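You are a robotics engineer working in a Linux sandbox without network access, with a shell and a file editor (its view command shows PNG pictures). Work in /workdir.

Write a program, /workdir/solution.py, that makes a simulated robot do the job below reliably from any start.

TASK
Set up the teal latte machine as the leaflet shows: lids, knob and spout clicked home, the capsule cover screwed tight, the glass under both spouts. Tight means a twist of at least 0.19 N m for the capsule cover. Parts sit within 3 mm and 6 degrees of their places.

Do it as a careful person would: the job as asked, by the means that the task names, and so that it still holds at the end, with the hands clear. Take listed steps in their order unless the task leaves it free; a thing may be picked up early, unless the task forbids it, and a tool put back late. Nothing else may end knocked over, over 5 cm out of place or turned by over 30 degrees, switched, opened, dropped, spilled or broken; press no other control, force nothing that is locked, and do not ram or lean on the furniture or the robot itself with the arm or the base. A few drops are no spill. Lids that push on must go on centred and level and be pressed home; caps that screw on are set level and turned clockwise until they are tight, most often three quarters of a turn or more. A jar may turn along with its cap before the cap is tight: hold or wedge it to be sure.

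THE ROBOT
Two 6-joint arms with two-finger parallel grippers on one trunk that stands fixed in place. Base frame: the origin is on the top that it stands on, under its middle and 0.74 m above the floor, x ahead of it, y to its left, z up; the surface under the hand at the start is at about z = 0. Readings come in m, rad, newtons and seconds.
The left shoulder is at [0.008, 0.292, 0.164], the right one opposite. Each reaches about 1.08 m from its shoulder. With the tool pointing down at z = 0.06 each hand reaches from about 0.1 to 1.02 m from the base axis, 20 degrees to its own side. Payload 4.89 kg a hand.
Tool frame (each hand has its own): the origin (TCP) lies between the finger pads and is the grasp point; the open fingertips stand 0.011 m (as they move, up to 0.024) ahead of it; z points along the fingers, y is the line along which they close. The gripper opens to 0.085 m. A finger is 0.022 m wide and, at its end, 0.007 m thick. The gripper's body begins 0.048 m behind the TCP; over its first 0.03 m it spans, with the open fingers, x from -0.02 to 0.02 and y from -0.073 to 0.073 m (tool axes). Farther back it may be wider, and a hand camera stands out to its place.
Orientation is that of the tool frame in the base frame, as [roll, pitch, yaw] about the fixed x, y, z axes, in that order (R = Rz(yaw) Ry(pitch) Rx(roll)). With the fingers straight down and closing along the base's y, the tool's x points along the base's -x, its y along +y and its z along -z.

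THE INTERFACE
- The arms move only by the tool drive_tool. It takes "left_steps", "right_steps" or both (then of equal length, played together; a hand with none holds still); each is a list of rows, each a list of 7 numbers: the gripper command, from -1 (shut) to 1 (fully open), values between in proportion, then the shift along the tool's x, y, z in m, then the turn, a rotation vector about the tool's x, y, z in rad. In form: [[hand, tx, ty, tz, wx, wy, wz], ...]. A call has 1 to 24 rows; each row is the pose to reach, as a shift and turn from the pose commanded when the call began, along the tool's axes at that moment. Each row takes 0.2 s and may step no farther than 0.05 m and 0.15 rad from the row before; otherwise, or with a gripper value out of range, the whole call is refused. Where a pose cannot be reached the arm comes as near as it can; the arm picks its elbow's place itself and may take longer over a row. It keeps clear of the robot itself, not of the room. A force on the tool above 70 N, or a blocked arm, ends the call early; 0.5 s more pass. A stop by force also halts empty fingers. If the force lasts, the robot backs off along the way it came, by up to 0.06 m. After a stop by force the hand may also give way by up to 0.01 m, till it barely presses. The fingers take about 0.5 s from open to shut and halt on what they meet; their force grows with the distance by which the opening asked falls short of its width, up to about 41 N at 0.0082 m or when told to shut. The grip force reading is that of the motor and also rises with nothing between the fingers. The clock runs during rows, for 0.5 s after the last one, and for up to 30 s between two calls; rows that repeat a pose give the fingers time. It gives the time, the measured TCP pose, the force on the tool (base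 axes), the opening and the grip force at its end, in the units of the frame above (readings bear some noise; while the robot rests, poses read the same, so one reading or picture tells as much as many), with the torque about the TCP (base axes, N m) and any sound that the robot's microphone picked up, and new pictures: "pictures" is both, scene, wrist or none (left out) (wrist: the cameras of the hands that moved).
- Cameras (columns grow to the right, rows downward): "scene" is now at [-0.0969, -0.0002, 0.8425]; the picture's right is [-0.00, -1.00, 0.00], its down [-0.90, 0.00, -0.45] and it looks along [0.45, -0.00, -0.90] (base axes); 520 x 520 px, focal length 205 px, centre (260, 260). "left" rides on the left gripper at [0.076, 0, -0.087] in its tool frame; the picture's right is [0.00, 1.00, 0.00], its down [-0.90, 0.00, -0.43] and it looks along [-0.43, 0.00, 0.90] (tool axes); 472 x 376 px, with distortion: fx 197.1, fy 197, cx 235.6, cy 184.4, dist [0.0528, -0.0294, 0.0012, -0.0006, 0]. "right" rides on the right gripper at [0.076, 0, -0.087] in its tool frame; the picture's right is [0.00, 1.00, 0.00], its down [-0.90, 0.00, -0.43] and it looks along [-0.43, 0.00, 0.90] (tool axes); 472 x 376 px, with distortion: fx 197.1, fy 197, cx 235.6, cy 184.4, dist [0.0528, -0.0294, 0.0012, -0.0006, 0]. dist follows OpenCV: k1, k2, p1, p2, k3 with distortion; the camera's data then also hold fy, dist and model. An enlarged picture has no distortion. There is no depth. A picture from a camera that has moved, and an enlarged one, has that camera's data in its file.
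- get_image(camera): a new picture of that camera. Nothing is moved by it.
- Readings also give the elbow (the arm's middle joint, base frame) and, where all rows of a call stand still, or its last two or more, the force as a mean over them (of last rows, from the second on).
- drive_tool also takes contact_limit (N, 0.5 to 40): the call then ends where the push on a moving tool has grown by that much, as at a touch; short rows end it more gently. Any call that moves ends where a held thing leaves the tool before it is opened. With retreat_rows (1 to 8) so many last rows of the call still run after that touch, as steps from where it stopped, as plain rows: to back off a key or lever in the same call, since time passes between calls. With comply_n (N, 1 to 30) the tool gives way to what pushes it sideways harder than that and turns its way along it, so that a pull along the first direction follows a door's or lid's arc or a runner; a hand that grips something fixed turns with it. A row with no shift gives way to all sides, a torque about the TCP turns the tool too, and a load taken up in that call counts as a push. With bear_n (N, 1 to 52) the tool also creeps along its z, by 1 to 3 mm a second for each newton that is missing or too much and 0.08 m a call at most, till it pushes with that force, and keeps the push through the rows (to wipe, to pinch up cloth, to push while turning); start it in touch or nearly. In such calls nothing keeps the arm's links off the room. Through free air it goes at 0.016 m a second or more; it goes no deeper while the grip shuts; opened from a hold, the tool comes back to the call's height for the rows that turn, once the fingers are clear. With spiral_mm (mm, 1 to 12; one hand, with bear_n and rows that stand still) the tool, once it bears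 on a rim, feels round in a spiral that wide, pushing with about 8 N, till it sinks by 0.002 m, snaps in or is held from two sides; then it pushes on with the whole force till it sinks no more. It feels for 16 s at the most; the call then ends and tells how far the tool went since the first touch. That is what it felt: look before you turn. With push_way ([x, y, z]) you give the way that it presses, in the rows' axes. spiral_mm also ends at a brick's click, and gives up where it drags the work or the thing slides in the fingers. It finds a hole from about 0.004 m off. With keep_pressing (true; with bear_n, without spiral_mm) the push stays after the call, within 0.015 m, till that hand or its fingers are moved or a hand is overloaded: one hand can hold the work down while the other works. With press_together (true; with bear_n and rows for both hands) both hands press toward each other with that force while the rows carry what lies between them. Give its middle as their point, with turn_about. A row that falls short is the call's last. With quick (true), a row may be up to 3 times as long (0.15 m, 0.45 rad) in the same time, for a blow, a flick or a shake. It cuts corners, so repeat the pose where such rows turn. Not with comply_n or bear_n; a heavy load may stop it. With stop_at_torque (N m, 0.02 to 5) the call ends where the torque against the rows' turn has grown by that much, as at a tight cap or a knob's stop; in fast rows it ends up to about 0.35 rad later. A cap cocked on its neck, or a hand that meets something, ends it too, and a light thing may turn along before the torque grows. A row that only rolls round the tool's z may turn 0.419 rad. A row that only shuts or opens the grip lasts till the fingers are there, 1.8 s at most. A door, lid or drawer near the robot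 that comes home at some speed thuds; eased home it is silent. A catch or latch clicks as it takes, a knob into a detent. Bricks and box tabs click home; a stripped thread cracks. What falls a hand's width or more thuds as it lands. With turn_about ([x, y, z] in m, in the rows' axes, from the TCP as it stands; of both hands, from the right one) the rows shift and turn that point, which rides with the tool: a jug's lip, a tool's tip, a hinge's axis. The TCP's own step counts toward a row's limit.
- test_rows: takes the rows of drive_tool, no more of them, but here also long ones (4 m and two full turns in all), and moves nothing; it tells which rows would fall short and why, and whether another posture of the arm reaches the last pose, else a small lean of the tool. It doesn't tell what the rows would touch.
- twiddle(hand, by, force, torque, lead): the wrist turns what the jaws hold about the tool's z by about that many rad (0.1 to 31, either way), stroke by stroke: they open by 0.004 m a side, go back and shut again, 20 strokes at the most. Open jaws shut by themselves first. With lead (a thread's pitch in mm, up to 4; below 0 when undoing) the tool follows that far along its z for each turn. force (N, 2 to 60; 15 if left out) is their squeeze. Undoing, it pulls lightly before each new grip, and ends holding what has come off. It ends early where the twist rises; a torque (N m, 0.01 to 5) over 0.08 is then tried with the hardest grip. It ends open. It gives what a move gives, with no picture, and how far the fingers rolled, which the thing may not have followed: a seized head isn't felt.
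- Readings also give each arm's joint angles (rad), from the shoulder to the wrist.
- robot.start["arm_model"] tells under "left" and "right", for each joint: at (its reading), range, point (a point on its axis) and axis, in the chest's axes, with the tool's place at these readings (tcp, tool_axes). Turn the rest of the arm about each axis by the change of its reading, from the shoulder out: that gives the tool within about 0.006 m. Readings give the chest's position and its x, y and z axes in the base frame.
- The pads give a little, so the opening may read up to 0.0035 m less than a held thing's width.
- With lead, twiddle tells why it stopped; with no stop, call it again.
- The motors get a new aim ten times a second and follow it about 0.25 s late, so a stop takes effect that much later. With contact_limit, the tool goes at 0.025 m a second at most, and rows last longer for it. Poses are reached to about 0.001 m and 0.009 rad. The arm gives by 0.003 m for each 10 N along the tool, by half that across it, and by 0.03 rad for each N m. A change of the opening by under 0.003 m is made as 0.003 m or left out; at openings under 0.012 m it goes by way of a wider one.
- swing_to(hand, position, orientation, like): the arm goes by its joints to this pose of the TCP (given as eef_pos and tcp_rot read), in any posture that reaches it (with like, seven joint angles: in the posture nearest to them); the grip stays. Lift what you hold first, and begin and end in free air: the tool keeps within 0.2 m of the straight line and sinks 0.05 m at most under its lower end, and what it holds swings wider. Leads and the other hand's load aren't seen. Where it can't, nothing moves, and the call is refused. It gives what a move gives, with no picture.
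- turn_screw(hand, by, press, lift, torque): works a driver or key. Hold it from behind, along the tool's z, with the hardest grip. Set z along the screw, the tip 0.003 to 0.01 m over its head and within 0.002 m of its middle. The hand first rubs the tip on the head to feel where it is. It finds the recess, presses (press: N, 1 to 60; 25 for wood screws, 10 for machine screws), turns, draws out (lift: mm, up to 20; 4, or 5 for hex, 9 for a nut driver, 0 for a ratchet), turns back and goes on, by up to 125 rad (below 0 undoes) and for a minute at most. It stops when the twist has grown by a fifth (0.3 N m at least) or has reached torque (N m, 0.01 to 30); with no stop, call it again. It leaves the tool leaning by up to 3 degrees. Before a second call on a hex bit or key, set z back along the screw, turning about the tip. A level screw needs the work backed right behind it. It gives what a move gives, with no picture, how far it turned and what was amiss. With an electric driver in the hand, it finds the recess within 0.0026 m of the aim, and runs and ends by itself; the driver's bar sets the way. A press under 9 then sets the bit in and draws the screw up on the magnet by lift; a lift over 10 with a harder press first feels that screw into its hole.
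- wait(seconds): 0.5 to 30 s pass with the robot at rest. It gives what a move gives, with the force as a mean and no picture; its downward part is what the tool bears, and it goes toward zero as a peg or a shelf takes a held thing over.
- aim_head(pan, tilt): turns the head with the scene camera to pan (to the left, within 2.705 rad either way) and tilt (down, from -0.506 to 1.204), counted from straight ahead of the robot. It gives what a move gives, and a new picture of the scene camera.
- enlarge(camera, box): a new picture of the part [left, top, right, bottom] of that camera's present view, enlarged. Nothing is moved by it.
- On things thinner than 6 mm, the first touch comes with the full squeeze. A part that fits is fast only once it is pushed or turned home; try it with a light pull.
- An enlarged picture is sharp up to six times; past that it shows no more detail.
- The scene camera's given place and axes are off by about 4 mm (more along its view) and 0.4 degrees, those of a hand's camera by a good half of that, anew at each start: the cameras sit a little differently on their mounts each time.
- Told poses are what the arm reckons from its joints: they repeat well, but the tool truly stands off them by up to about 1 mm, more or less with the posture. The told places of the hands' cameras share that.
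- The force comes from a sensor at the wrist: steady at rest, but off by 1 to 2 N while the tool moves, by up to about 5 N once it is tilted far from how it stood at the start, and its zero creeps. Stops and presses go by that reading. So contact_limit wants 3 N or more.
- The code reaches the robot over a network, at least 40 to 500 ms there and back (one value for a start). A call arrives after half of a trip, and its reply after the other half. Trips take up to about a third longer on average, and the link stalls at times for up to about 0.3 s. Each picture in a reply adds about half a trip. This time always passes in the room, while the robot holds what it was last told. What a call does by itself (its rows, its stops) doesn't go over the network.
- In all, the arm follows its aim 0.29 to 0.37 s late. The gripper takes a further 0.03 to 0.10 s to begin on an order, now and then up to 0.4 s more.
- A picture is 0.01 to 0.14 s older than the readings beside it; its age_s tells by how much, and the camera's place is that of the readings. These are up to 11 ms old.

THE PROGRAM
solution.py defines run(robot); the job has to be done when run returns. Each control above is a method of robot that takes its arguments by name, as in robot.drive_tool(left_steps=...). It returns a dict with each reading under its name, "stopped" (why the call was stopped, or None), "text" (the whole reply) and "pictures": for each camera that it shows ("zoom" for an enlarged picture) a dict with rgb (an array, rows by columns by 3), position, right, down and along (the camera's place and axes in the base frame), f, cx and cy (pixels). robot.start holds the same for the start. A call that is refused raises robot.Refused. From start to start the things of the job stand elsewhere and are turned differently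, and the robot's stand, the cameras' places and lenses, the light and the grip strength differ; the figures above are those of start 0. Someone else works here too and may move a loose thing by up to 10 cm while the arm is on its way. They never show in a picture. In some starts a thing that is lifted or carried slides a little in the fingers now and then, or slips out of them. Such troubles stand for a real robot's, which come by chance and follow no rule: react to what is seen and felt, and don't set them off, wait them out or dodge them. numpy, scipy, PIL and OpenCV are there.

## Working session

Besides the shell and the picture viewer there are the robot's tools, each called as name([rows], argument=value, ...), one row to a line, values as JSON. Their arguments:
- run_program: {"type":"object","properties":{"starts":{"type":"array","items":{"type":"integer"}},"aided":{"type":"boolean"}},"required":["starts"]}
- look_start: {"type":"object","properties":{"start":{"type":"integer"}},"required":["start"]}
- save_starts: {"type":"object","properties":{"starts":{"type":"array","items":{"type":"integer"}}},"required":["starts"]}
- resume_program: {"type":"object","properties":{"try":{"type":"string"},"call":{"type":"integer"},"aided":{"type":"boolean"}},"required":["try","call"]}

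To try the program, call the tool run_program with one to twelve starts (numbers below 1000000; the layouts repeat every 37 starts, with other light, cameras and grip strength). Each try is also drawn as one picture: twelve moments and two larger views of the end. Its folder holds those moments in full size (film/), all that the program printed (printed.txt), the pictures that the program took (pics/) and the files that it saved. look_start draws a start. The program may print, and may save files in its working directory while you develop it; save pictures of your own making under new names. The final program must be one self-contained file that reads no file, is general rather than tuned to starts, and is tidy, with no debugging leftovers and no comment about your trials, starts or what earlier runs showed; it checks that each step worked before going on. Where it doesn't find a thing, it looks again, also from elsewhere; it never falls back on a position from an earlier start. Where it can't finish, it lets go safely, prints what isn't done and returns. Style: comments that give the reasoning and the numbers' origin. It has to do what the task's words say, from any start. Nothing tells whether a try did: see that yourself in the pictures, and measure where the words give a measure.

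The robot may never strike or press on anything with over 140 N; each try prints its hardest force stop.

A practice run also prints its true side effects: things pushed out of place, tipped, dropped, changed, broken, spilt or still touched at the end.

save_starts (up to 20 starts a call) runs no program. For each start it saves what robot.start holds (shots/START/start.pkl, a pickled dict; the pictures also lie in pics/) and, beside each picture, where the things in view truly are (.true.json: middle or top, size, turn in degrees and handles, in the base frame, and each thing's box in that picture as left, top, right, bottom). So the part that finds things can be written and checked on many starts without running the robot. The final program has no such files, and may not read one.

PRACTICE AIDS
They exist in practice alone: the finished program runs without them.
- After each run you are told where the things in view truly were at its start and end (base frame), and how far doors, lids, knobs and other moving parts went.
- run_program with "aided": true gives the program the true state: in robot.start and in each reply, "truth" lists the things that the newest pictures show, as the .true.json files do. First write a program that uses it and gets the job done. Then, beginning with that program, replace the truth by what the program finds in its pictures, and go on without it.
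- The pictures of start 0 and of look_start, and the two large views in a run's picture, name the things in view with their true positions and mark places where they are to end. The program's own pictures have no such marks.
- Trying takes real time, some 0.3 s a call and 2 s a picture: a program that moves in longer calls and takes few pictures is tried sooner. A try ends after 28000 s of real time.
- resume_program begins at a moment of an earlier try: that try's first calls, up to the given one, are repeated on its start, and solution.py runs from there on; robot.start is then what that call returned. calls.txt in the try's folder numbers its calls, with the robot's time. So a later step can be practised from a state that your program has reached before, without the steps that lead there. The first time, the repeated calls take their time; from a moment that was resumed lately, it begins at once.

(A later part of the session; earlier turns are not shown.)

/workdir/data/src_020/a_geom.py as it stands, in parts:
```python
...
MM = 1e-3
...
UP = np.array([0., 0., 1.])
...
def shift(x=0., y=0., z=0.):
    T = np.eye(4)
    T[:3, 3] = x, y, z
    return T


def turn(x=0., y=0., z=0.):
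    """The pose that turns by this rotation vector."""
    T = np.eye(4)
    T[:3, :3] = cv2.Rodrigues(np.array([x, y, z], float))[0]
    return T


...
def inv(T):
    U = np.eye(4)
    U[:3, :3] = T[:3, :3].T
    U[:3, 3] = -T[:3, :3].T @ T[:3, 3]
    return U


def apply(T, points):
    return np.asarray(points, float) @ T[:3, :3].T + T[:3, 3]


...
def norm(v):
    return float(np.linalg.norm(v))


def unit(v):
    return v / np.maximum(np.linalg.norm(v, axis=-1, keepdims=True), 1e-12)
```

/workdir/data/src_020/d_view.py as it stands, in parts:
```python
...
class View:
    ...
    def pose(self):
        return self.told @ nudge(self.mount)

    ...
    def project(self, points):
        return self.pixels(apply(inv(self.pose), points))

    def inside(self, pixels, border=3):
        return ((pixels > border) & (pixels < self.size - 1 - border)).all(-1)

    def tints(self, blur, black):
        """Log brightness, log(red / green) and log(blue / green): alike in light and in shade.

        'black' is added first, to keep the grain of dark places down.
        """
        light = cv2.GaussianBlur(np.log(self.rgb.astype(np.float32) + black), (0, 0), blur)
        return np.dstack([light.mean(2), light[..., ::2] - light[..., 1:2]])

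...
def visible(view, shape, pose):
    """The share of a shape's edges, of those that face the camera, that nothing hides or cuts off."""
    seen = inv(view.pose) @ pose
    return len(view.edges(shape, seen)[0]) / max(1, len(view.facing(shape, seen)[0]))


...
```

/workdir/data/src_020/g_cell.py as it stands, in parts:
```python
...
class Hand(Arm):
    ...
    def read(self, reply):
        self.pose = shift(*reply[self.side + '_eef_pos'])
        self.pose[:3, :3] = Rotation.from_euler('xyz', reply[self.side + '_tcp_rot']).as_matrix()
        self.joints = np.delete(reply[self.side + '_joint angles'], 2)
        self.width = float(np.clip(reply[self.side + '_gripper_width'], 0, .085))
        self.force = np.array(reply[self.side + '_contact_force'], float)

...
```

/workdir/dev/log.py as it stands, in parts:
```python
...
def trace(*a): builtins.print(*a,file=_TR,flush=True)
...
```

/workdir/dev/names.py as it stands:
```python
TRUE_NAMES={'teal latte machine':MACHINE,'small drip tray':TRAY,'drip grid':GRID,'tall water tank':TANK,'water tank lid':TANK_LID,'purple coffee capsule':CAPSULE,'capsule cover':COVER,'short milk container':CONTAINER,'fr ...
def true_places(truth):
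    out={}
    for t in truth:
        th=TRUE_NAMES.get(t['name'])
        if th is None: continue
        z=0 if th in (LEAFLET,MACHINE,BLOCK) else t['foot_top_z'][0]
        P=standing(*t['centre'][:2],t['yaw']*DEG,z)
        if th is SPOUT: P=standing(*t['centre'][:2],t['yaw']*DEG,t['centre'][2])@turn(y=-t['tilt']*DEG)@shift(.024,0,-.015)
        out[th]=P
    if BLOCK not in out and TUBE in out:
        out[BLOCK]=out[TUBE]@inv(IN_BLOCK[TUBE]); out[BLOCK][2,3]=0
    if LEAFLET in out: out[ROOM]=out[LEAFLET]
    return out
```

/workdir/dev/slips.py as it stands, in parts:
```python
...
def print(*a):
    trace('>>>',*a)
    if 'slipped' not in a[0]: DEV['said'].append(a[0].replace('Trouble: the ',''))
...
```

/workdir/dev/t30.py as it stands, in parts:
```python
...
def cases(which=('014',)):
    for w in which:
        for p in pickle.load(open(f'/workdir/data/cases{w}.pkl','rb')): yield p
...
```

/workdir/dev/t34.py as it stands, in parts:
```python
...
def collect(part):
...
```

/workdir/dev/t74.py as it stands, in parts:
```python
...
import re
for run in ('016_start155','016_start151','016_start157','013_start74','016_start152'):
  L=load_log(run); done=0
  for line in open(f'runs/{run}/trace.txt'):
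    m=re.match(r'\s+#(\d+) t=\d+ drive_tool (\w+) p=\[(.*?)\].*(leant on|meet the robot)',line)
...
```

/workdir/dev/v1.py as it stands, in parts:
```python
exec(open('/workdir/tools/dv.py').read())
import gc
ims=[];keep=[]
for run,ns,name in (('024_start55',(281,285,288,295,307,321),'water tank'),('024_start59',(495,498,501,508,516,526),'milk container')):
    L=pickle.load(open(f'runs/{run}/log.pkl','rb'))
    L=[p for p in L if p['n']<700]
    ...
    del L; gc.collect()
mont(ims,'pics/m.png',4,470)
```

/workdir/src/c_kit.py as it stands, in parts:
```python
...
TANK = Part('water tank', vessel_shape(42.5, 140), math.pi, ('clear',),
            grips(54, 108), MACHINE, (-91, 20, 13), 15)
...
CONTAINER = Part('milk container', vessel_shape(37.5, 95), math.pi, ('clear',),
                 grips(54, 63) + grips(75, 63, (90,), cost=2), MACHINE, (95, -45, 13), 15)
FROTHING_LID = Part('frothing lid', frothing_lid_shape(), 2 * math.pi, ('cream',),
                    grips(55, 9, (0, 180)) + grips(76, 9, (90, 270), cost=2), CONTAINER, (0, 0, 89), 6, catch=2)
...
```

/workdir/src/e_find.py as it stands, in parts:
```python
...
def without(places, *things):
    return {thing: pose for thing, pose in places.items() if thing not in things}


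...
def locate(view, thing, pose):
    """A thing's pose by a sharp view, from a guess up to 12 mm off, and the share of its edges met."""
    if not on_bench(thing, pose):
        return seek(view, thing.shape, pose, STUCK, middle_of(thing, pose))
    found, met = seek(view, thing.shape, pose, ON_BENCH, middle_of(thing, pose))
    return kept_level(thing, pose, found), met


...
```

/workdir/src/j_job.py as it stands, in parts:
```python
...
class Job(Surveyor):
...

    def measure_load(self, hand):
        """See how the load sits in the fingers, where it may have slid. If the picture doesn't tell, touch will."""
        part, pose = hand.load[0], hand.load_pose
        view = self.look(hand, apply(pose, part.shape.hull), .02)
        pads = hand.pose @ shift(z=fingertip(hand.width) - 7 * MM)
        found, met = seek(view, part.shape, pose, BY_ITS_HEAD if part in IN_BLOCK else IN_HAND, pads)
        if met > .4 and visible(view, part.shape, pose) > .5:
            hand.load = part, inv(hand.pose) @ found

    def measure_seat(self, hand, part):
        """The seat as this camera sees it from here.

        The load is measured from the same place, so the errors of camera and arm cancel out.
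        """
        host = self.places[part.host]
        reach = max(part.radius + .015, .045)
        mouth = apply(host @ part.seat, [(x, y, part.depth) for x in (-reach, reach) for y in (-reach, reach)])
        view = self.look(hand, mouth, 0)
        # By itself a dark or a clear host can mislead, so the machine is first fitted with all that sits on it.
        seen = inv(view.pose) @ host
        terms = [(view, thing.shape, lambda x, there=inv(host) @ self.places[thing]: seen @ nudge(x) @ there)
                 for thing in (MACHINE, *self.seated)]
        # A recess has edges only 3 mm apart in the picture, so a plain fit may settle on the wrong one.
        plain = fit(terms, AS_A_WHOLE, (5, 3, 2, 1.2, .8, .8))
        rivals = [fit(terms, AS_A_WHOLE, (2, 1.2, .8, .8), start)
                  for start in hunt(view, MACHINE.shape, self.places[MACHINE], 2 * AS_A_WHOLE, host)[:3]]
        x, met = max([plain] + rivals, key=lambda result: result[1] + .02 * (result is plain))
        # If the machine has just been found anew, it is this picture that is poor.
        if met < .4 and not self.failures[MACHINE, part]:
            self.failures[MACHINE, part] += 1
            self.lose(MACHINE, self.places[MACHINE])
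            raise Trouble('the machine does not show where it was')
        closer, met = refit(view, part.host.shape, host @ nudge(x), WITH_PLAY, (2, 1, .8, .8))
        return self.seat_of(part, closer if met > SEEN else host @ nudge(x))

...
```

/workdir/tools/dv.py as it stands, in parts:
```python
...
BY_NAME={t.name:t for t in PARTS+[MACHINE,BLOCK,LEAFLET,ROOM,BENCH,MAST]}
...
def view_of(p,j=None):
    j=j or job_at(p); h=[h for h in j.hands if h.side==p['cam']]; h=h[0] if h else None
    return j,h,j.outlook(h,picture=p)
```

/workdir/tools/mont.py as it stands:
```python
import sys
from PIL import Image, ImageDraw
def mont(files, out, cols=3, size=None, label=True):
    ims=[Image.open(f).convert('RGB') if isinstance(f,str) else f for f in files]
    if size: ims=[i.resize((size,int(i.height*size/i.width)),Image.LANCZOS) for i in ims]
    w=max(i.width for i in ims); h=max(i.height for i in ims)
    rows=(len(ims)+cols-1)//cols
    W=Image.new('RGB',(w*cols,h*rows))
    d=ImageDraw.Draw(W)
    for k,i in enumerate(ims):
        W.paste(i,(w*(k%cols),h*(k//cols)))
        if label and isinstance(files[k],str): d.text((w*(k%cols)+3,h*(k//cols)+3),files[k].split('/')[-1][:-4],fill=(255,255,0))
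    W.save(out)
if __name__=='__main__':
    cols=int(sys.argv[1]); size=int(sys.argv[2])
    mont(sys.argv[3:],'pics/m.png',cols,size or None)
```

```bash
cd /workdir && cat dev/sabo.py dev/cases1.py tools/build.py; cat src/a_geom.py | head -60
```

```text
LAYOUT_M={0: [0.373, -0.061], 1: [0.397, -0.015], 2: [0.357, 0.035], 3: [0.373, 0.084], 4: [0.345, 0.083], 5: [0.407, 0.072], 6: [0.395, 0.083], 7: [0.385, 0.027], 8: [0.306, -0.015], 9: [0.421, -0.066], 10: [0.351, -0.01], 11: [0.406, 0.102]}

def _layout():
    c=DEV['truth']['teal latte machine']['centre'][:2]
    return min(LAYOUT_M,key=lambda i:norm(np.subtract(LAYOUT_M[i],c)))
def _spill(job,hand,tilt):
    part=hand.load[0]; trace(f"#{DEV['n']} == SPILL {part.name} {tilt}")
    for spot in itertools.islice(job.spots(part,hand.load_pose,part.falls[0][0]),0,None,8):
        tools=[]
        for z in (.06,.09,.12,.16):
            for yaw in range(0,360,30):
                for s in (1,-1):
                    T=tool_at((*spot[:2,3],z),yaw*DEG,s*min(tilt,130)*DEG,hand.width); q=hand.solve(T)[0]
                    if np.isfinite(q).all() and job.space(hand).gaps(q,.085,hand.load)[0]>.012: tools.append((z*30+np.abs(q-hand.joints).sum()*.3-lean_of(T@hand.load[1]),q))
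        for _,q in sorted(tools,key=lambda t:t[0])[:12]:
            if job.route(hand,q) is not None:
                job.gets_to(hand,[q])
                job.robot.drive_tool(**{hand.side+'_steps':[[1,0,0,0,0,0,0]]*5})
                job.drive(hand,[hand.pose]*3)
                return
    trace('no way to spill')
_take=Job.take
def _take_and_spill(self,plan):
    _take(self,plan)
    tilt=DEV['spill'].pop(plan.part,None)
    if tilt: _spill(self,plan.hand,tilt)
Job.take=_take_and_spill
def _rest(part,att):
    p=copy.copy(part); p.falls=[]; Part.may_fall(p,[att],[]); return p.falls[0][0]
def _lay_plan(job,part,att):
    old=part.grips; part.grips=old+part.fallen_grips+(grips(43,13.5,(90,),(60,-60,68,-68))+grips(55,6.5,(0,),(60,-60,68,-68)) if part is TANK_LID else [])
    try: return job.aside(part,bool,_rest(part,att))
    finally: part.grips=old
def _lay(job,part,atts):
    for att in atts:
        job.survey(part); trace(f"#{DEV['n']} == LAY {part.name} {att}")
        plan=_lay_plan(job,part,att)
        if not plan and fallen(job.places[part]):
            plan=next(filter(None,(job.aside(part,lambda places:(s:=copy.copy(job),setattr(s,'places',places),_lay_plan(s,part,att))[2],r) for r,_ in part.falls if abs(lean_of(r)-lean_of(job.places[part]))<.1)),None)
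            if plan: job.take(plan); job.hand_on(plan,0); job.survey(part); plan=_lay_plan(job,part,att)
        if not plan: print('cannot lay',part.name,att); return
        job.take(plan); job.hand_on(plan,0)
    job.hunches=[]; job.dropped.add(part); job.lose(part,standing(*plan.spot[:2,3]+(.04,.03),0)); job.retire(*job.hands)
    job.call('get_image',camera='scene'); t=[t for n,t in DEV['truth'].items() if TRUE_NAMES.get(n) is part][0]
    print('LAID',part.name,t['centre'],t.get('tilt'))
def _run(robot):
    order,DEV['spill']=CASES.get(_layout(),(PARTS,{})); DEV['spill']=dict(DEV['spill'])
    job=Job(robot)
    for part in order:
        if part.host is MACHINE or part.host in job.seated:
            try:
                if isinstance(DEV['spill'].get(part),list):
                    try: _lay(job,part,DEV['spill'].pop(part))
                    except Trouble as trouble: print('while laying:',trouble); job.wind_up()
                job.install(part)
            except Trouble as trouble:
                print(f'Giving up: {trouble}.'); job.wind_up()
            except Exception:
                trace(traceback.format_exc()); builtins.print(traceback.format_exc()[-500:]); job.wind_up()
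    job.wind_up()
    print('Not fitted:',[part.name for part in order if part not in job.seated])
MILK=[CONTAINER,FROTHING_LID,TUBE,KNOB,SPOUT]
SIDE,HEAD=(0,90,0),(0,180,0)
CASES={0:(MILK,{KNOB:[SIDE],SPOUT:[(90,0,4.3)]}),
 1:([CAPSULE,COVER],{CAPSULE:[(0,105.7,0)],COVER:[(0,90,45)]}),
 2:(MILK[:2]+[SPOUT],{FROTHING_LID:[SIDE],SPOUT:60}),
 3:(MILK,{KNOB:[SIDE,HEAD],SPOUT:[(-90,0,-4.3)]}),
 4:([CAPSULE,COVER],{CAPSULE:[(0,105.7,0),HEAD],COVER:[(0,90,90),(0,150,90)]}),
 5:([TRAY,GRID,GLASS],{GLASS:[(0,86,0)],TRAY:[(90,0,0)]}),
 6:([TANK,TANK_LID,CONTAINER],{TANK_LID:[(112,0,0)],CONTAINER:[SIDE]}),
 7:([TRAY,GRID,GLASS],{GLASS:[(0,86,0),HEAD],GRID:[(105,0,0)]}),
 8:(MILK,{FROTHING_LID:[SIDE,(180,0,0)],TUBE:60,SPOUT:60}),
 9:([TRAY,TANK,TANK_LID],{TRAY:[(90,0,0),(180,0,0)],TANK:[SIDE],TANK_LID:80}),
}
import sys,glob
parts=sorted(glob.glob('/workdir/src/*.py'))+['/workdir/dev/%s.py'%n for n in sys.argv[1:]]
open('/workdir/solution.py','w').write(''.join(open(p).read() for p in parts))
compile(open('/workdir/solution.py').read(),'solution.py','exec')
print('built',sum(1 for _ in open('/workdir/solution.py')),'lines')
import copy
import functools
import itertools
import math
import re
from collections import Counter, namedtuple
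from dataclasses import dataclass

import cv2
import numpy as np
from scipy.spatial.transform import Rotation

MM = 1e-3
DEG = math.pi / 180
UP = np.array([0., 0., 1.])
# Turns a shift in mm and a rotation vector in degrees into m and rad.
MM_DEG = np.repeat([MM, DEG], 3)


# ------------------------------------------------------------------ poses
# A pose is a 4 x 4 matrix; lengths are in m, angles in rad.

def shift(x=0., y=0., z=0.):
    T = np.eye(4)
    T[:3, 3] = x, y, z
    return T


def turn(x=0., y=0., z=0.):
    """The pose that turns by this rotation vector."""
    T = np.eye(4)
    T[:3, :3] = cv2.Rodrigues(np.array([x, y, z], float))[0]
    return T


def nudge(v):
    """Shift v[:3] and rotation vector v[3:] as one pose."""
    return shift(*v[:3]) @ turn(*v[3:6])


def standing(x, y, yaw, z=0.):
    return shift(x, y, z) @ turn(z=yaw)


def inv(T):
    U = np.eye(4)
    U[:3, :3] = T[:3, :3].T
    U[:3, 3] = -T[:3, :3].T @ T[:3, 3]
    return U


def apply(T, points):
    return np.asarray(points, float) @ T[:3, :3].T + T[:3, 3]


def raised(T, height):
    return shift(z=height) @ T


def between(A, B, share):
```

```bash
cd /workdir && cat src/f_arm.py; sed -n 60,90p src/a_geom.py
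```

```text
# ------------------------------------------------------------------- arms

class Arm:
    """The kinematics of one arm, elbow up, with the lengths of robot.start['arm_model'].

    The left arm is the mirror image of the right one, so both are worked out as a right arm.
    """
    UPPER, FORE, SHOULDER, ASIDE, WRIST, TOOL = .425, .392, .164, .134, .1, .2421
    # The joints' ranges less a reserve, and off the stretched elbow and the flat wrist, where small steps
    # of the tool ask for large ones of the joints. A tighter elbow would fold the wrist onto the shoulder.
    LOW = np.array([-2.9, -1.6, .3, -1.05, .4, -2.97])
    HIGH = np.array([2.9, 1.9, 2.74, 4.65, 2.74, 2.97])
    # Radii of the balls of links(): column, shoulder, upper arm, elbow, forearm, wrist.
    RADII = np.repeat([.078, .066, .058, .066, .048, .05], [3, 3, 6, 4, 6, 8])
    # Towards things, each long link counts as thick all along as the housings at its ends.
    BULK = np.maximum(RADII, np.repeat([0, .086, 0, .082, 0, .076, 0], [4, 1, 1, 6, 3, 8, 7]))

    def __init__(self, base):
        self.mirror = np.array([1., -np.sign(base[1]), 1.])
        self.base = np.array([base[0], -abs(base[1]), self.SHOULDER])
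        # The balls are rough, so the links keep this much more away from things.
        self.margin = 3 * MM

    @staticmethod
    def _plane(pan):
        return np.c_[np.cos(pan), np.sin(pan), 0 * pan], np.c_[-np.sin(pan), np.cos(pan), 0 * pan]

    def solve(self, poses):
        """Joint angles for each of these tool poses; NaN where there are none."""
        poses = np.reshape(poses, (-1, 4, 4))
        x, z, tcp = (poses[:, :3, k] * self.mirror for k in (0, 2, 3))
        wrist = tcp - self.TOOL * z - self.base
        with np.errstate(invalid='ignore'):
            pan = np.arctan2(wrist[:, 1], wrist[:, 0]) - np.arcsin(self.ASIDE / np.hypot(*wrist[:, :2].T))
            ahead, side = self._plane(pan)
            link = unit(np.cross(z, side))
            end = wrist - self.WRIST * link
            far, high = (end * ahead).sum(1), end[:, 2]
            elbow = np.arccos((far ** 2 + high ** 2 - self.UPPER ** 2 - self.FORE ** 2) / (2 * self.UPPER * self.FORE))
            lift = np.arctan2(far, high) - np.arctan2(self.FORE * np.sin(elbow), self.UPPER + self.FORE * np.cos(elbow))
            pitch = lift + elbow + math.pi / 2 - np.arctan2((link * ahead).sum(1), link[:, 2])
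            roll = np.arctan2((x * np.cross(link, z)).sum(1), -(x * link).sum(1))
            joints = np.c_[pan, lift, elbow, wrap(pitch - 1.8) + 1.8, np.arccos((z * side).sum(1)), roll]
        joints[~((joints > self.LOW) & (joints < self.HIGH)).all(1)] = np.nan
        return joints

    def links(self, joints):
        """The tool poses, and the middles of the balls that fill the links, for these joints."""
        pan, lift, elbow, pitch, swing, roll = np.reshape(joints, (-1, 6)).T
        ahead, side = self._plane(pan)

        def leaning(angle):
            return np.sin(angle)[:, None] * ahead + np.cos(angle)[:, None] * UP

        upper, fore = self.UPPER * leaning(lift), self.FORE * leaning(lift + elbow)
        link = leaning(lift + elbow + math.pi / 2 - pitch)
        z = np.cos(swing)[:, None] * side + np.sin(swing)[:, None] * np.cross(side, link)
        x = np.sin(roll)[:, None] * np.cross(link, z) - np.cos(roll)[:, None] * link
        end = upper + fore + self.ASIDE * side
        wrist = end + self.WRIST * link
        balls = ([0 * side + UP * d for d in (-.13, -.06, .01)] + [side * d for d in (.07, .138, .158)]
                 + [upper * k / 7 + .138 * side for k in range(1, 7)] + [upper + side * d for d in (.158, .11, .06, .01)]
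                 + [upper + fore * k / 7 + .007 * side for k in range(1, 7)]
                 + [end - side * d for d in (.127, .09, .05)] + [end + link * d for d in (-.02, .04)]
                 + [wrist + z * d for d in (-.02, .02, .05)])
        poses = np.tile(np.eye(4), (len(pan), 1, 1))
        x, z = x * self.mirror, z * self.mirror
        poses[:, :3] = np.dstack([x, np.cross(z, x), z, (self.base + wrist) * self.mirror + self.TOOL * z])
        return poses, (self.base + np.stack(balls, 1)) * self.mirror


def carried(poses, points):
    """These points of the tool frame, for each of the poses."""
    return points[:, :3] @ poses[:, :3, :3].transpose(0, 2, 1) + poses[:, None, :3, 3]


def block_gaps(points, frame, size):
    """Distance from each point to a block with rounded upright corners; negative inside."""
    local = np.abs((points - frame[:3, 3]) @ frame[:3, :3]) - size[:3]
    x, y, z = local[..., 0] + size[3], local[..., 1] + size[3], local[..., 2]
    side = np.hypot(np.maximum(x, 0), np.maximum(y, 0)) + np.minimum(np.maximum(x, y), 0) - size[3]
    return np.hypot(np.maximum(side, 0), np.maximum(z, 0)) + np.minimum(np.maximum(side, z), 0)


def blocks_of(places):
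    return [(pose @ frame, size) for thing, pose in places.items() for frame, size in thing.shape.blocks]


def clearance(points, places):
    """Distance from each point to the nearest of these things."""
    return np.min([np.ones(points.shape[:-1])] + [block_gaps(points, *block) for block in blocks_of(places)], axis=0)


def ball_gaps(middles, radii, others, other_radii):
    """The least gap between two sets of balls, for each row."""
    squares = ((middles ** 2).sum(-1)[..., None] + (others ** 2).sum(-1)[..., None, :]
               - 2 * middles @ np.swapaxes(others, -1, -2))
    return (np.sqrt(np.maximum(squares, 0)) - radii[:, None] - other_radii).min((-1, -2))


def small_steps(postures):
    return np.vstack([np.linspace(a, b, 2 + int(np.abs(b - a).max() / .025)) for a, b in zip(postures, postures[1:])])


class Space:
    """The room that one arm has, among the things at their places and beside the other arm."""
    FAR = .05

    def __init__(self, arm, places, other, other_joints):
        """With other_joints None, the other arm counts only with its fixed column."""
        self.arm = arm
        self.blocks = blocks_of(places)
        poses, links = other.links(np.zeros(6) if other_joints is None else other_joints)
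        body = hand_balls(.085)[1]
        count = 3 if other_joints is None else None
        self.other = np.vstack([links[0], carried(poses, body)[0], poses[0, :3, 3]])[:count]
        # The robot itself refuses to come close to its other arm.
        self.other_radii = np.r_[other.RADII, body[:, 3], .055][:count] + .02
        # The shoulder sweeps low round the column. No way leads past a tall thing that stands there.
        swings = np.arange(-100, 101) * .025
        shoulders = arm.links(np.outer(arm.joints[0] + swings, (1, 0, 0, 0, 0, 0)))[1][:, 3:6]
        gaps = (clearance(shoulders, places) - arm.BULK[3:6]).min(1)
        blocked = swings[gaps < min(6 * MM, gaps[100] - MM)]
        self.pans = arm.joints[0] + np.r_[blocked[blocked < 0].max(initial=-9), blocked[blocked > 0].min(initial=9)]

    def gaps(self, joints, width, load=None, landing=False):
        """The least free distance (FAR at the most, -1 out of reach) in each posture.

        load is (part, its pose in the tool). In landing, the fingers may come down close to
        what lies under them.
        """
        joints = np.reshape(joints, (-1, 6))
        gaps = np.full(len(joints), -1.)
        valid = np.isfinite(joints).all(1) & (joints[:, 0] > self.pans[0]) & (joints[:, 0] < self.pans[1])
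        if not valid.any():
            return gaps
        poses, links = self.arm.links(joints[valid])
        fingers, body = hand_balls(round(width, 3))
        if load:
            hull = apply(load[1], load[0].shape.hull)
            fingers = np.vstack([fingers, np.c_[hull, np.full(len(hull), 2 * MM)]])
        groups = [(links[:, 6:], self.arm.BULK[6:] + self.arm.margin, False),
                  (carried(poses, body), body[:, 3], False), (carried(poses, fingers), fingers[:, 3], landing)]
        least = np.minimum(self.FAR, ball_gaps(links[:, 6:], self.arm.RADII[6:] + 4 * MM, self.other, self.other_radii))
        for middles, radii, lands in groups:
            centre, lowest = middles.mean(1), (middles[..., 2] - radii).min(1)
            extent = (np.linalg.norm(middles - centre[:, None], axis=2) + radii).max(1)
            for frame, size in self.blocks:
                rows = block_gaps(centre, frame, size) - extent < least
                if lands:
                    rows &= lowest < frame[2, 3] + np.abs(frame[2, :3]) @ size[:3] - MM
                if rows.any():
                    least[rows] = np.minimum(least[rows], (block_gaps(middles[rows], frame, size) - radii).min(1))
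        for middles, radii, _ in groups[1:]:
            least = np.minimum(least, ball_gaps(middles, radii, self.other, self.other_radii))
            least = np.minimum(least, ball_gaps(middles, radii, links[:, :20], self.arm.RADII[:20] + .01))
        folded = ball_gaps(links[:, 22:], self.arm.RADII[22:], links[:, :12], self.arm.RADII[:12] + .022)
        gaps[valid] = np.minimum(least, folded)
        return gaps

    def line_gaps(self, lines, width):
        """The least gap along each of these chains of tool poses, which lead to a part or away from it."""
        joints = self.arm.solve(lines).reshape(len(lines), -1, 6)
        # A jump of a joint means that the wrist would have to unwind on the way.
        joints[~(np.abs(np.diff(joints, axis=1)).max((1, 2), initial=0) < 1)] = np.nan
        return self.gaps(joints, width, landing=True).reshape(len(lines), -1).min(1)

    def route(self, start, goal, width, load=None, floor=0., patience=200):
        """Joint angles, in small steps, of a free way between two postures; or None.

        The lowest way straight over the things, and over the floor, comes first: a load that
        slips then falls least far.
        """
        ends = np.array([start, goal])
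        tight = self.gaps(ends, width, load) - 1.5 * MM
        if not np.isfinite(ends).all() or tight[1] < -1.5 * MM:
            return None
        poses = self.arm.links(ends)[0]

        def free(postures):
            """Away from its ends a way keeps 20 mm clear of everything."""
            away = np.linalg.norm(self.arm.links(postures)[0][:, None, :3, 3] - poses[:, :3, 3], axis=2)
            needed = np.minimum(.02, (tight + .1 * np.maximum(away - .03, 0)).min(1))
            return self.gaps(postures, width, load) >= needed

        def climb(end, height):
            """The postures up from one end; a tilted hand may first draw back from under something."""
            pose = poses[end]
            rise = max(0, height - pose[2, 3]) * UP
            back = -.05 * unit(pose[:3, 2] * (1, 1, 0)) + min(.02, rise[2]) * UP
            for first in (rise / 4, back):
                way = np.vstack([ends[end], self.arm.solve([shift(*first + (rise - first[2] * UP) * k / 3) @ pose
                                                            for k in range(4)])])
                if np.isfinite(way).all() and free(small_steps(way)).all():
                    return way
            return ends[end:end + 1]

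        for height in np.arange(max(floor, poses[:, 2, 3].min()), .56, .04):
            way = small_steps([*climb(0, height), *climb(1, height)[::-1]])
            if free(way[::4]).all() and free(way).all():
                return way
        return self.roam([list(climb(end, .3)) for end in (0, 1)], free, patience)

    def roam(self, stems, free, patience):
        """Grow a tree of free ways from each stem, towards chance postures, till the two meet."""
        trees = [[stem[:k + 1] for k in range(len(stem))] for stem in stems]

        def grow(tree, target):
            way = min(tree, key=lambda way: norm((way[-1] - target) * (1, 1, 1, .5, .5, .2)))
            steps = small_steps([way[-1], target])
            count = int(np.argmin(np.r_[free(steps), False]))
            if count == len(steps) or count > 4:
                tree.append(way + [steps[-1 if count == len(steps) else count - 3]])
            return count == len(steps)

        for attempt in range(patience):
            stray = CHANCE.normal(0, (.4, .35, .45, .25, .25, .6))
            # The wrist makes up for shoulder and elbow, so that the hand stays about as level as it is.
            stray[3] += stray[1] + stray[2]
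            target = stems[0][-1] + (stems[1][-1] - stems[0][-1]) * CHANCE.uniform() + stray
            first, second = trees[::1 if attempt % 2 else -1]
            grow(first, np.clip(target, self.arm.LOW + .1, self.arm.HIGH - .1))
            if grow(second, first[-1][-1]):
                way, kept = trees[0][-1] + trees[1][-1][::-1], [0]
                while kept[-1] < len(way) - 1:
                    kept.append(next(k for k in range(len(way) - 1, kept[-1], -1)
                                     if k == kept[-1] + 1 or free(small_steps([way[kept[-1]], way[k]])).all()))
                return small_steps([way[k] for k in kept])
        return None
def between(A, B, share):
    """The pose this far along the straight way from A to B."""
    step = inv(A) @ B
    return A @ shift(*step[:3, 3] * share) @ turn(*rotvec(step) * share)


def rotvec(T):
    return Rotation.from_matrix(T[:3, :3]).as_rotvec()


def yaw_of(T):
    return math.atan2(T[1, 0], T[0, 0])


def lean_of(T):
    """Angle between a pose's z and the vertical."""
    return math.acos(min(1., max(-1., T[2, 2])))


def wrap(angle, period=2 * math.pi):
    return (angle + period / 2) % period - period / 2


def norm(v):
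    return float(np.linalg.norm(v))


def unit(v):
    return v / np.maximum(np.linalg.norm(v, axis=-1, keepdims=True), 1e-12)
```

```bash
cd /workdir && cat > dev/v2.py <<'E'
exec(open('/workdir/tools/dv.py').read())
import gc
ims=[];cases={}
for run,name,n0 in (('024_start49','water tank',225),('024_start53','milk container',460),('020_start232','milk container',90),('024_start51','frothing lid',0),('024_start54','water tank',0)):
    if not n0:
        import re
        n0=int(re.search(r'#(\d+) == SPILL '+name,open(f'runs/{run}/trace.txt').read())[1])
    L=pickle.load(open(f'runs/{run}/log.pkl','rb'))
    L=[p for p in L if n0<p['n']<n0+130 and p['stage'] not in ('measure','measure_load','check','measure_seat')]
    key=[k for k,v in TRUE_NAMES.items() if v is BY_NAME[name]][0]
    best=[]
    for p in L:
        p['rgb']=cv2.imdecode(p['rgb'],cv2.IMREAD_UNCHANGED)
    t=L[12]['truth'][key]; print(run,n0,t)
    for p in L:
        j,h,v=view_of(p)
        c=np.array(t['centre']); px=v.project(c[None])[0]; d=norm(v.pose[:3,3]-c)
        if v.inside(px,60) and name not in p['places']: best.append((v.f/d,p['n'],p['cam'],px,p))
    best.sort(key=lambda b:-b[0]); print([(round(b[0]),b[1],b[2]) for b in best])
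    cases[run]=(name,t,[b[4] for b in best])
    for b in best[:2]:
        im=b[4]['rgb'].copy(); cv2.putText(im,f"{run} {b[1]}",(3,12),0,.45,(255,255,0),1); ims.append(Image.fromarray(im))
    del L; gc.collect()
pickle.dump(cases,open('data/propped.pkl','wb'))
mont(ims,'pics/m.png',4,470)
E
python3 dev/v2.py
```

```text
024_start49 225 {'name': 'tall water tank', 'centre': [0.425, 0.282, 0.06], 'size': [0.085, 0.054, 0.14], 'yaw': -92.0, 'tilt': 76, 'foot_top_z': [0.0, 0.12]}
[(1726, 250, 'left'), (1622, 252, 'left'), (1599, 245, 'left'), (1415, 236, 'left'), (1294, 227, 'left'), (1147, 244, 'scene'), (629, 235, 'scene'), (567, 238, 'scene')]
024_start53 460 {'name': 'short milk container', 'centre': [0.346, -0.18, 0.052], 'size': [0.075, 0.054, 0.095], 'yaw': 49.0, 'tilt': 67, 'foot_top_z': [-0.001, 0.106]}
[(1729, 549, 'right'), (1728, 550, 'right'), (1715, 479, 'right'), (1714, 478, 'right'), (1559, 553, 'right'), (1476, 465, 'scene'), (1332, 554, 'right'), (1309, 556, 'right'), (1304, 483, 'right'), (1284, 474, 'scene'), (1284, 545, 'scene'), (683, 470, 'scene'), (683, 541, 'scene')]
020_start232 90 {'name': 'short milk container', 'centre': [0.217, -0.087, 0.052], 'size': [0.075, 0.054, 0.095], 'yaw': 160.0, 'tilt': 68, 'foot_top_z': [-0.001, 0.104]}
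[(1926, 195, 'right'), (1902, 193, 'right'), (1849, 110, 'right'), (1843, 191, 'right'), (1826, 114, 'right'), (1822, 194, 'right'), (1697, 208, 'right'), (1691, 192, 'right'), (1684, 128, 'right'), (1684, 111, 'right'), (1606, 199, 'right'), (1590, 117, 'right'), (1589, 206, 'right'), (1583, 200, 'right'), (1582, 127, 'right'), (1571, 118, 'right'), (1571, 120, 'right'), (1533, 126, 'right'), (1510, 207, 'right'), (1506, 205, 'right'), (1505, 125, 'right'), (1502, 119, 'right'), (1495, 209, 'right'), (1459, 175, 'scene'), (1242, 103, 'scene'), (1242, 184, 'scene')]
024_start51 569 {'name': 'frothing lid', 'centre': [0.478, -0.093, 0.043], 'size': [0.076, 0.055, 0.03], 'yaw': -172.0, 'tilt': 180, 'foot_top_z': [0.028, 0.058]}
[(2809, 590, 'right'), (2781, 592, 'right'), (2771, 596, 'right'), (2754, 663, 'right'), (2753, 661, 'right'), (2752, 594, 'right'), (2734, 601, 'right'), (2527, 673, 'right'), (2261, 680, 'right'), (2259, 603, 'right'), (2240, 669, 'right'), (2234, 667, 'right'), (2209, 578, 'right'), (2203, 604, 'right'), (2091, 678, 'right'), (2030, 674, 'right'), (1986, 606, 'right'), (1952, 676, 'right'), (1481, 599, 'right'), (1481, 666, 'right'), (1235, 585, 'scene'), (1235, 656, 'scene'), (1094, 644, 'right'), (906, 659, 'right'), (902, 588, 'right'), (871, 573, 'left'), (658, 648, 'scene'), (654, 577, 'scene'), (598, 580, 'scene'), (598, 651, 'scene')]
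024_start54 174 {'name': 'tall water tank', 'centre': [0.418, 0.144, 0.098], 'size': [0.085, 0.054, 0.14], 'yaw': -61.0, 'tilt': 0, 'foot_top_z': [0.028, 0.168]}
[(1534, 189, 'left'), (1483, 191, 'left'), (1376, 198, 'scene'), (1376, 263, 'scene'), (1204, 246, 'left'), (1186, 201, 'left'), (1186, 203, 'left'), (1186, 266, 'left'), (1180, 268, 'left'), (681, 255, 'scene'), (675, 187, 'scene'), (672, 193, 'scene'), (672, 258, 'scene')]
```

View /workdir/pics/m.png

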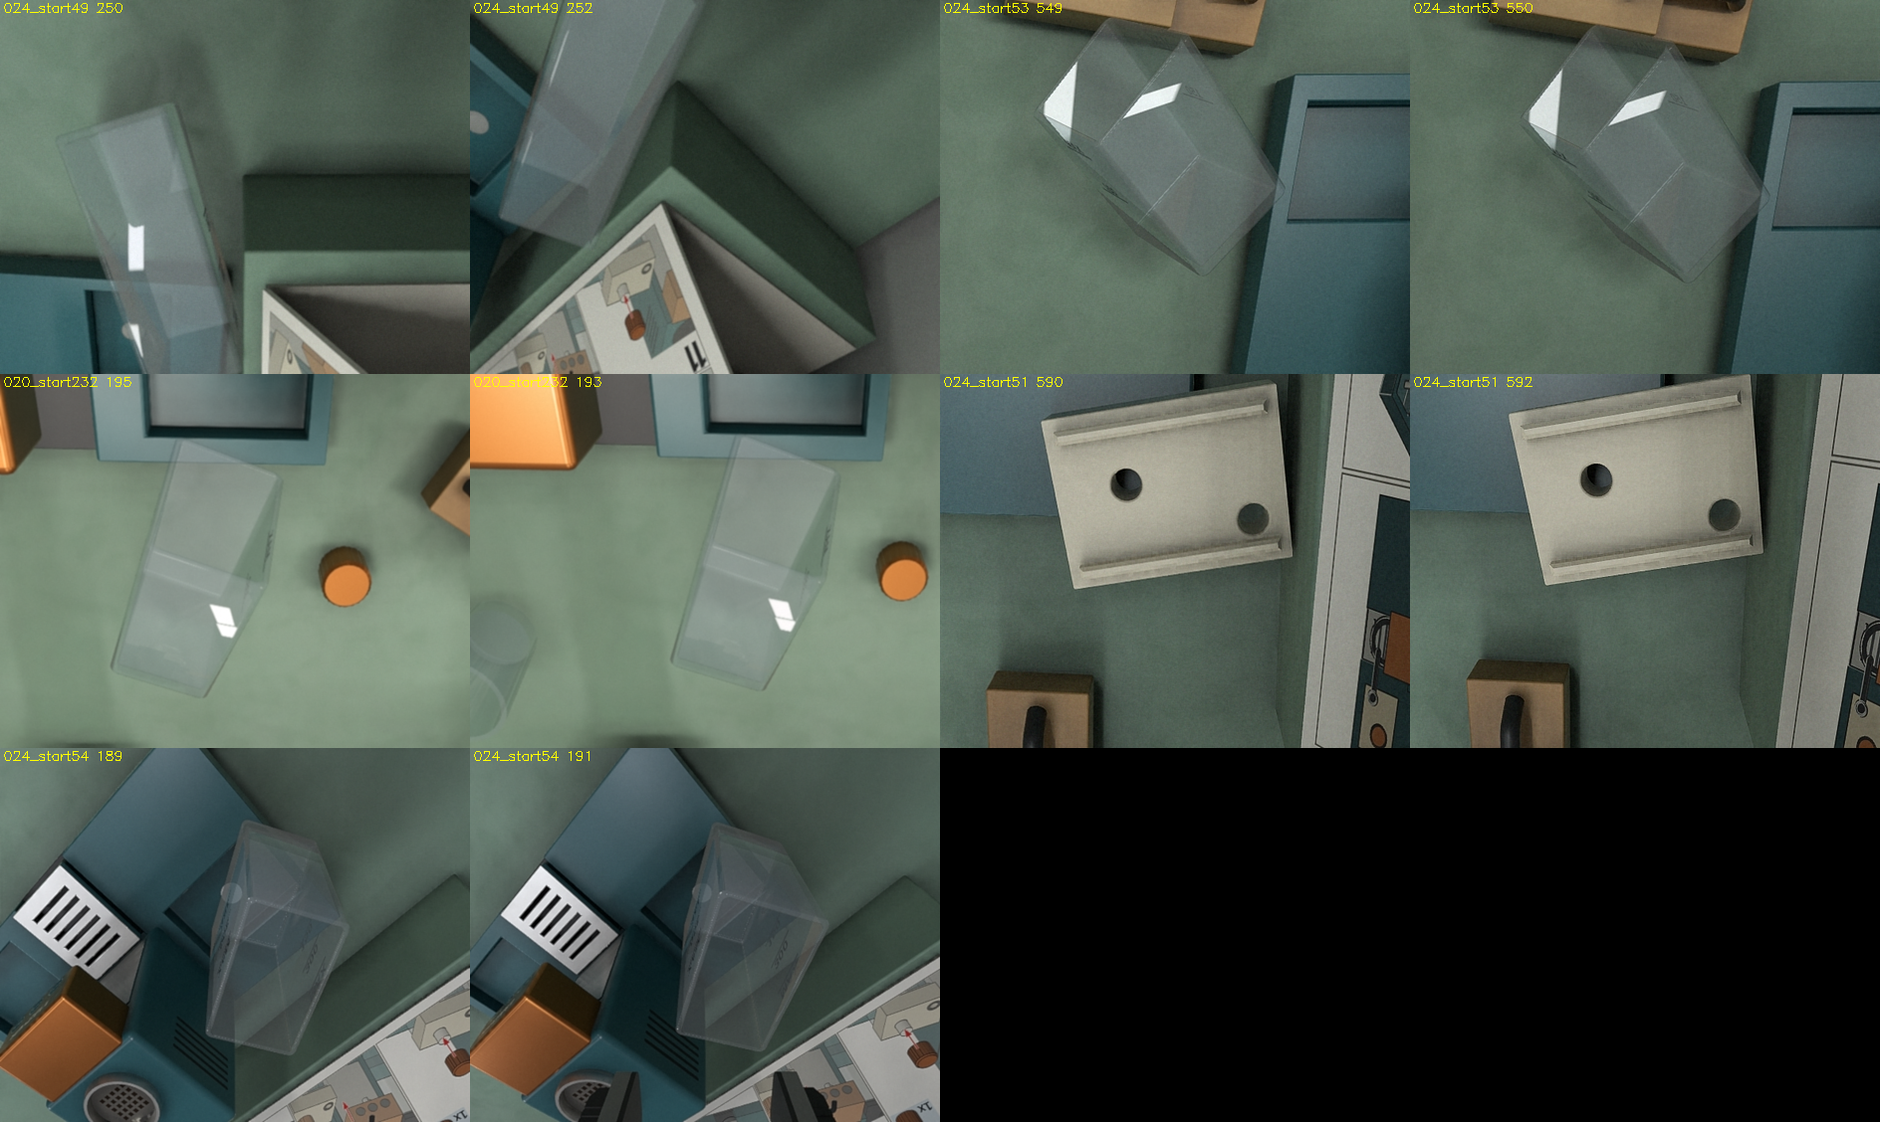

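```bash
cd /workdir && cat > dev/v3.py <<'E'
exec(open('/workdir/tools/dv.py').read())
import gc
# (run, part, call range, true direction from the middle to the closed end in plan)
S=[('024_start55',TANK,(279,290),(-15,-68)),('024_start59',CONTAINER,(494,502),(-28,38)),('016_start154',CONTAINER,(270,302),(-33,-33)),('016_start157',TANK,(575,598),(0,70))]
out=[]
for run,part,(a,b),d in S:
    L=[p for p in pickle.load(open(f'runs/{run}/log.pkl','rb')) if a<=p['n']<=b]
    key=[k for k,v in TRUE_NAMES.items() if v is part][0]
    for p in L:
        p['rgb']=cv2.imdecode(p['rgb'],cv2.IMREAD_UNCHANGED)
        t=p['truth'][key]
        if t['foot_top_z'][0]>.003 or p['kind']!='zoom': continue
        c=np.array(t['centre']); ax=-unit(np.r_[d,0.])
        P=np.eye(4); P[:3,0]=UP; P[:3,2]=ax; P[:3,1]=np.cross(ax,UP); P[:3,3]=c-ax*part.height/2; P[2,3]=part.shape.blocks[0][1][0]
        try: j,h,v=view_of(p)
        except Exception as e: print(run,p['n'],e); continue
        v.places=without(v.places,part)
        if visible(v,part.shape,P)<.7 or v.f/norm(v.pose[:3,3]-c)<1000: continue
        P,met=locate(v,part,P); print(run,p['n'],p['cam'],p['stage'],round(met,2),round(v.f/norm(v.pose[:3,3]-c)))
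        out.append((run,part.name,p,P))
    del L; gc.collect()
pickle.dump(out,open('data/lying.pkl','wb'))
ims=[]
for run,name,p,P in out:
    part=BY_NAME[name]; j,h,v=view_of(p); half=part.shape.blocks[0][1][0]
    row=[]
    for z0 in (-.008,part.height-.022):
        Z,Y=np.meshgrid(z0+np.arange(120)*.00025,np.arange(-120,120)*.00025)
        px=v.project(apply(P,np.c_[np.full(Z.size,half),Y.ravel(),Z.ravel()])).reshape(*Z.shape,2).astype(np.float32)
        row.append(cv2.remap(v.rgb,px,None,cv2.INTER_CUBIC))
    im=np.hstack(row).astype(float); lo,hi=np.percentile(im,(2,97)); im=np.uint8(np.clip((im-lo)/(hi-lo),0,1)*255).copy()
    e=apply(inv(P),v.pose[:3,3])*1e3
    cv2.putText(im,f"{p['n']} eye {e[0]:.0f} {e[1]:.0f} {e[2]:.0f}",(3,12),0,.42,(255,255,0),1); ims.append(Image.fromarray(im))
mont(ims,'pics/m.png',6,300)
E
python3 dev/v3.py
```

```text
024_start55 281 left go_and_see 0.44 1341
024_start55 285 left measure 0.5 1937
024_start55 288 left measure 0.43 1770
024_start59 495 right follow_hunches 0.5 1820
024_start59 498 right measure 0.45 2607
024_start59 501 right measure 0.4 2428
016_start154 277 left follow_hunches 0.56 1880
016_start154 291 left go_and_see 0.56 1664
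016_start154 294 left measure 0.68 2482
016_start154 297 left measure 0.63 2200
016_start157 584 left follow_hunches 0.77 1381
016_start157 586 left go_and_see 0.69 1353
016_start157 590 left measure 0.8 1934
016_start157 593 left measure 0.73 1769
```

View /workdir/pics/m.png

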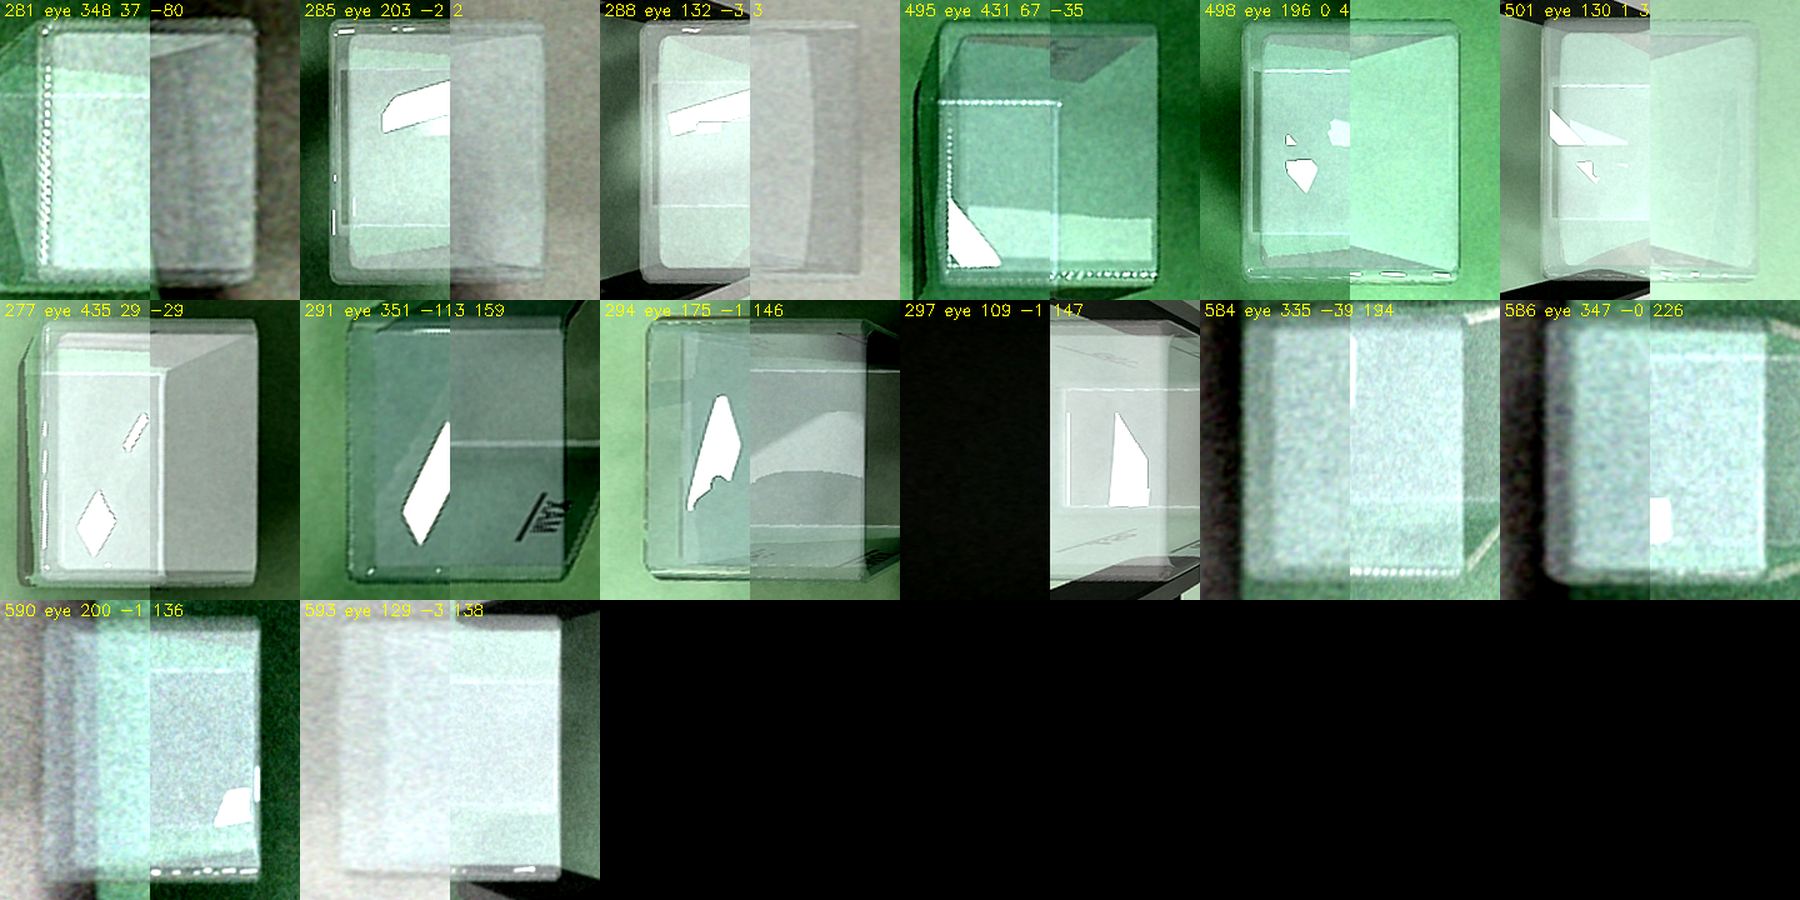

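```bash
cd /workdir && cat > dev/v4.py <<'E'
exec(open('/workdir/tools/dv.py').read())
def band(view,part,pose):
    half=part.shape.blocks[0][1][:2]
    eye=apply(inv(pose),view.pose[:3,3])
    k=int(np.argmax(np.abs(pose[2,:2]))); 
    wall=np.zeros(3); wall[k]=half[k]*np.sign(pose[2,k]); across=np.eye(3)[1-k]*(half[1-k]-.006)
    zs=np.arange(0,10.1,.5)*MM
    pts=wall+np.linspace(-1,1,40)[None,:,None]*across+zs[:,None,None]*UP
    px=view.project(apply(pose,pts)).astype(np.float32)
    light=cv2.remap(np.ascontiguousarray(view.tints(.8,8)[...,0]),px,None,cv2.INTER_LINEAR,borderMode=cv2.BORDER_REPLICATE)
    return np.median(light[4:]-light[:-4],axis=1)*100, eye[2]/(abs(eye[k])-half[k])
for run,name,p,P in pickle.load(open('data/lying.pkl','rb')):
    part=BY_NAME[name]; j,h,v=view_of(p)
    F=P@shift(z=part.height)@turn(x=math.pi)
    for lab,T in (('floor',P),('mouth',F)):
        b,s=band(v,part,T)
        print(p['n'],lab,f"slope {s:5.2f} max3-7 {b[4:13].max():5.1f} |",' '.join(f'{x:4.0f}' for x in b))
E
python3 dev/v4.py
```

```text
281 floor slope -0.26 max3-7   5.1 |    2   -1   -1    2    5    5    2    0   -1   -1   -1   -0    0    0    0   -0    0
281 mouth slope  0.72 max3-7   2.3 |   16   15   11    6    2    0   -1   -0   -1   -1   -1   -1   -1   -1   -1   -1   -1
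285 floor slope  0.01 max3-7   7.4 |   11   21   23   18    7    2    0    0    0    0    0    0    0    0    1    0    0
285 mouth slope  0.86 max3-7  10.4 |    0    1    3    7   10   10    9    5    2    1   -0   -0    0    0    0   -0   -0
288 floor slope  0.03 max3-7  22.7 |   19    3   -0    3   12   20   23   19    7    2    1    0    0    1    1    0    0
288 mouth slope  1.52 max3-7   1.8 |    1    3    4    3    2    1    0    0    0    0    1    0    1    1    1    3    6
495 floor slope -0.09 max3-7   5.6 |   12    5    1   -0    1    4    6    5    4    2    1   -0   -0   -0   -0    0    0
495 mouth slope  0.33 max3-7   0.5 |   17   13    6    1    0    0    0    0    0    0    0    0    0    0    0    0    0
498 floor slope  0.03 max3-7  17.6 |   22    8   -0   -6   -5    6   17   18   14    5    2    0   -0    0    0    0    1
498 mouth slope  0.57 max3-7   0.3 |   15   10    3    1    0    0    0    0    0    0    0    0    0    0    0    0    0
501 floor slope  0.04 max3-7  16.7 |   23    4    1   -1    3   13   17   16    9    4    2    1    1    1    1    1    1
501 mouth slope  0.99 max3-7   2.2 |    5    6    6    4    2    0   -1   -1   -1   -1    0    1    1    1    1    1    1
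277 floor slope -0.07 max3-7   7.5 |    6    1    0    3    6    8    7    4    1   -1   -1   -0   -0   -0   -0   -1   -0
277 mouth slope  0.31 max3-7   0.4 |   42   28    9    1   -0    0    0    0    0    0    0    0    0    0    0    0    0
291 floor slope  0.51 max3-7   2.5 |   -1    0    1    2    1   -0   -0   -0    0    0    1    2    2    2    1    1   -0
291 mouth slope -0.21 max3-7   0.4 |    3    0    0    0    0   -0    0    0    0    0    0   -0   -0    0    0    0    0
294 floor slope  1.07 max3-7   1.4 |   -3    0    4    4    1    0   -0    0    0    0    0   -0   -1   -0    2    3    4
294 mouth slope -0.37 max3-7   1.1 |    3    1    1    1    1    1    1    0    0    0    0    0    1    1    0    0    0
297 floor slope  2.07 max3-7   0.8 |   -0   -1   -1   -0    0    1    1    1    1    1   -0    0   -0   -0   -0    0    1
297 mouth slope -0.73 max3-7   1.0 |    2    1    0    0    1    1    1    0    0    0    0    0    0   -0   -1   -1   -2
584 floor slope  0.66 max3-7   9.4 |   36   27   16    7    2    0    0    1    2    5    8    9    9    7    5    3    2
584 mouth slope -0.18 max3-7   0.1 |    1   -1   -1   -1   -1   -0    0    0   -0   -1   -0   -0   -0   -1   -0   -0   -0
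586 floor slope  0.74 max3-7  11.3 |   24   22   16    9    5    2    3    4    7    9   11   11   11   10    7    5    3
586 mouth slope -0.28 max3-7   0.6 |   -1   -1   -1   -1   -1   -0   -0   -0   -0   -1   -1    0    1    0    0   -0   -0
590 floor slope  0.86 max3-7   7.3 |    7    5    1   -2   -3   -3   -2   -2   -1    1    4    6    7    5    3    1   -0
590 mouth slope  0.03 max3-7   0.3 |   36   19    8    1   -1   -1   -0   -1   -0   -0   -0    0   -0   -0   -1   -1   -1
593 floor slope  1.60 max3-7   0.2 |    5    3    2    1    0   -0   -0   -0   -0    0    0   -0    0    1    2    3    4
593 mouth slope  0.02 max3-7   0.2 |   39   11   -2   -1   -0   -0    0    0    0   -0   -1   -0   -0    0    0   -0   -1
```

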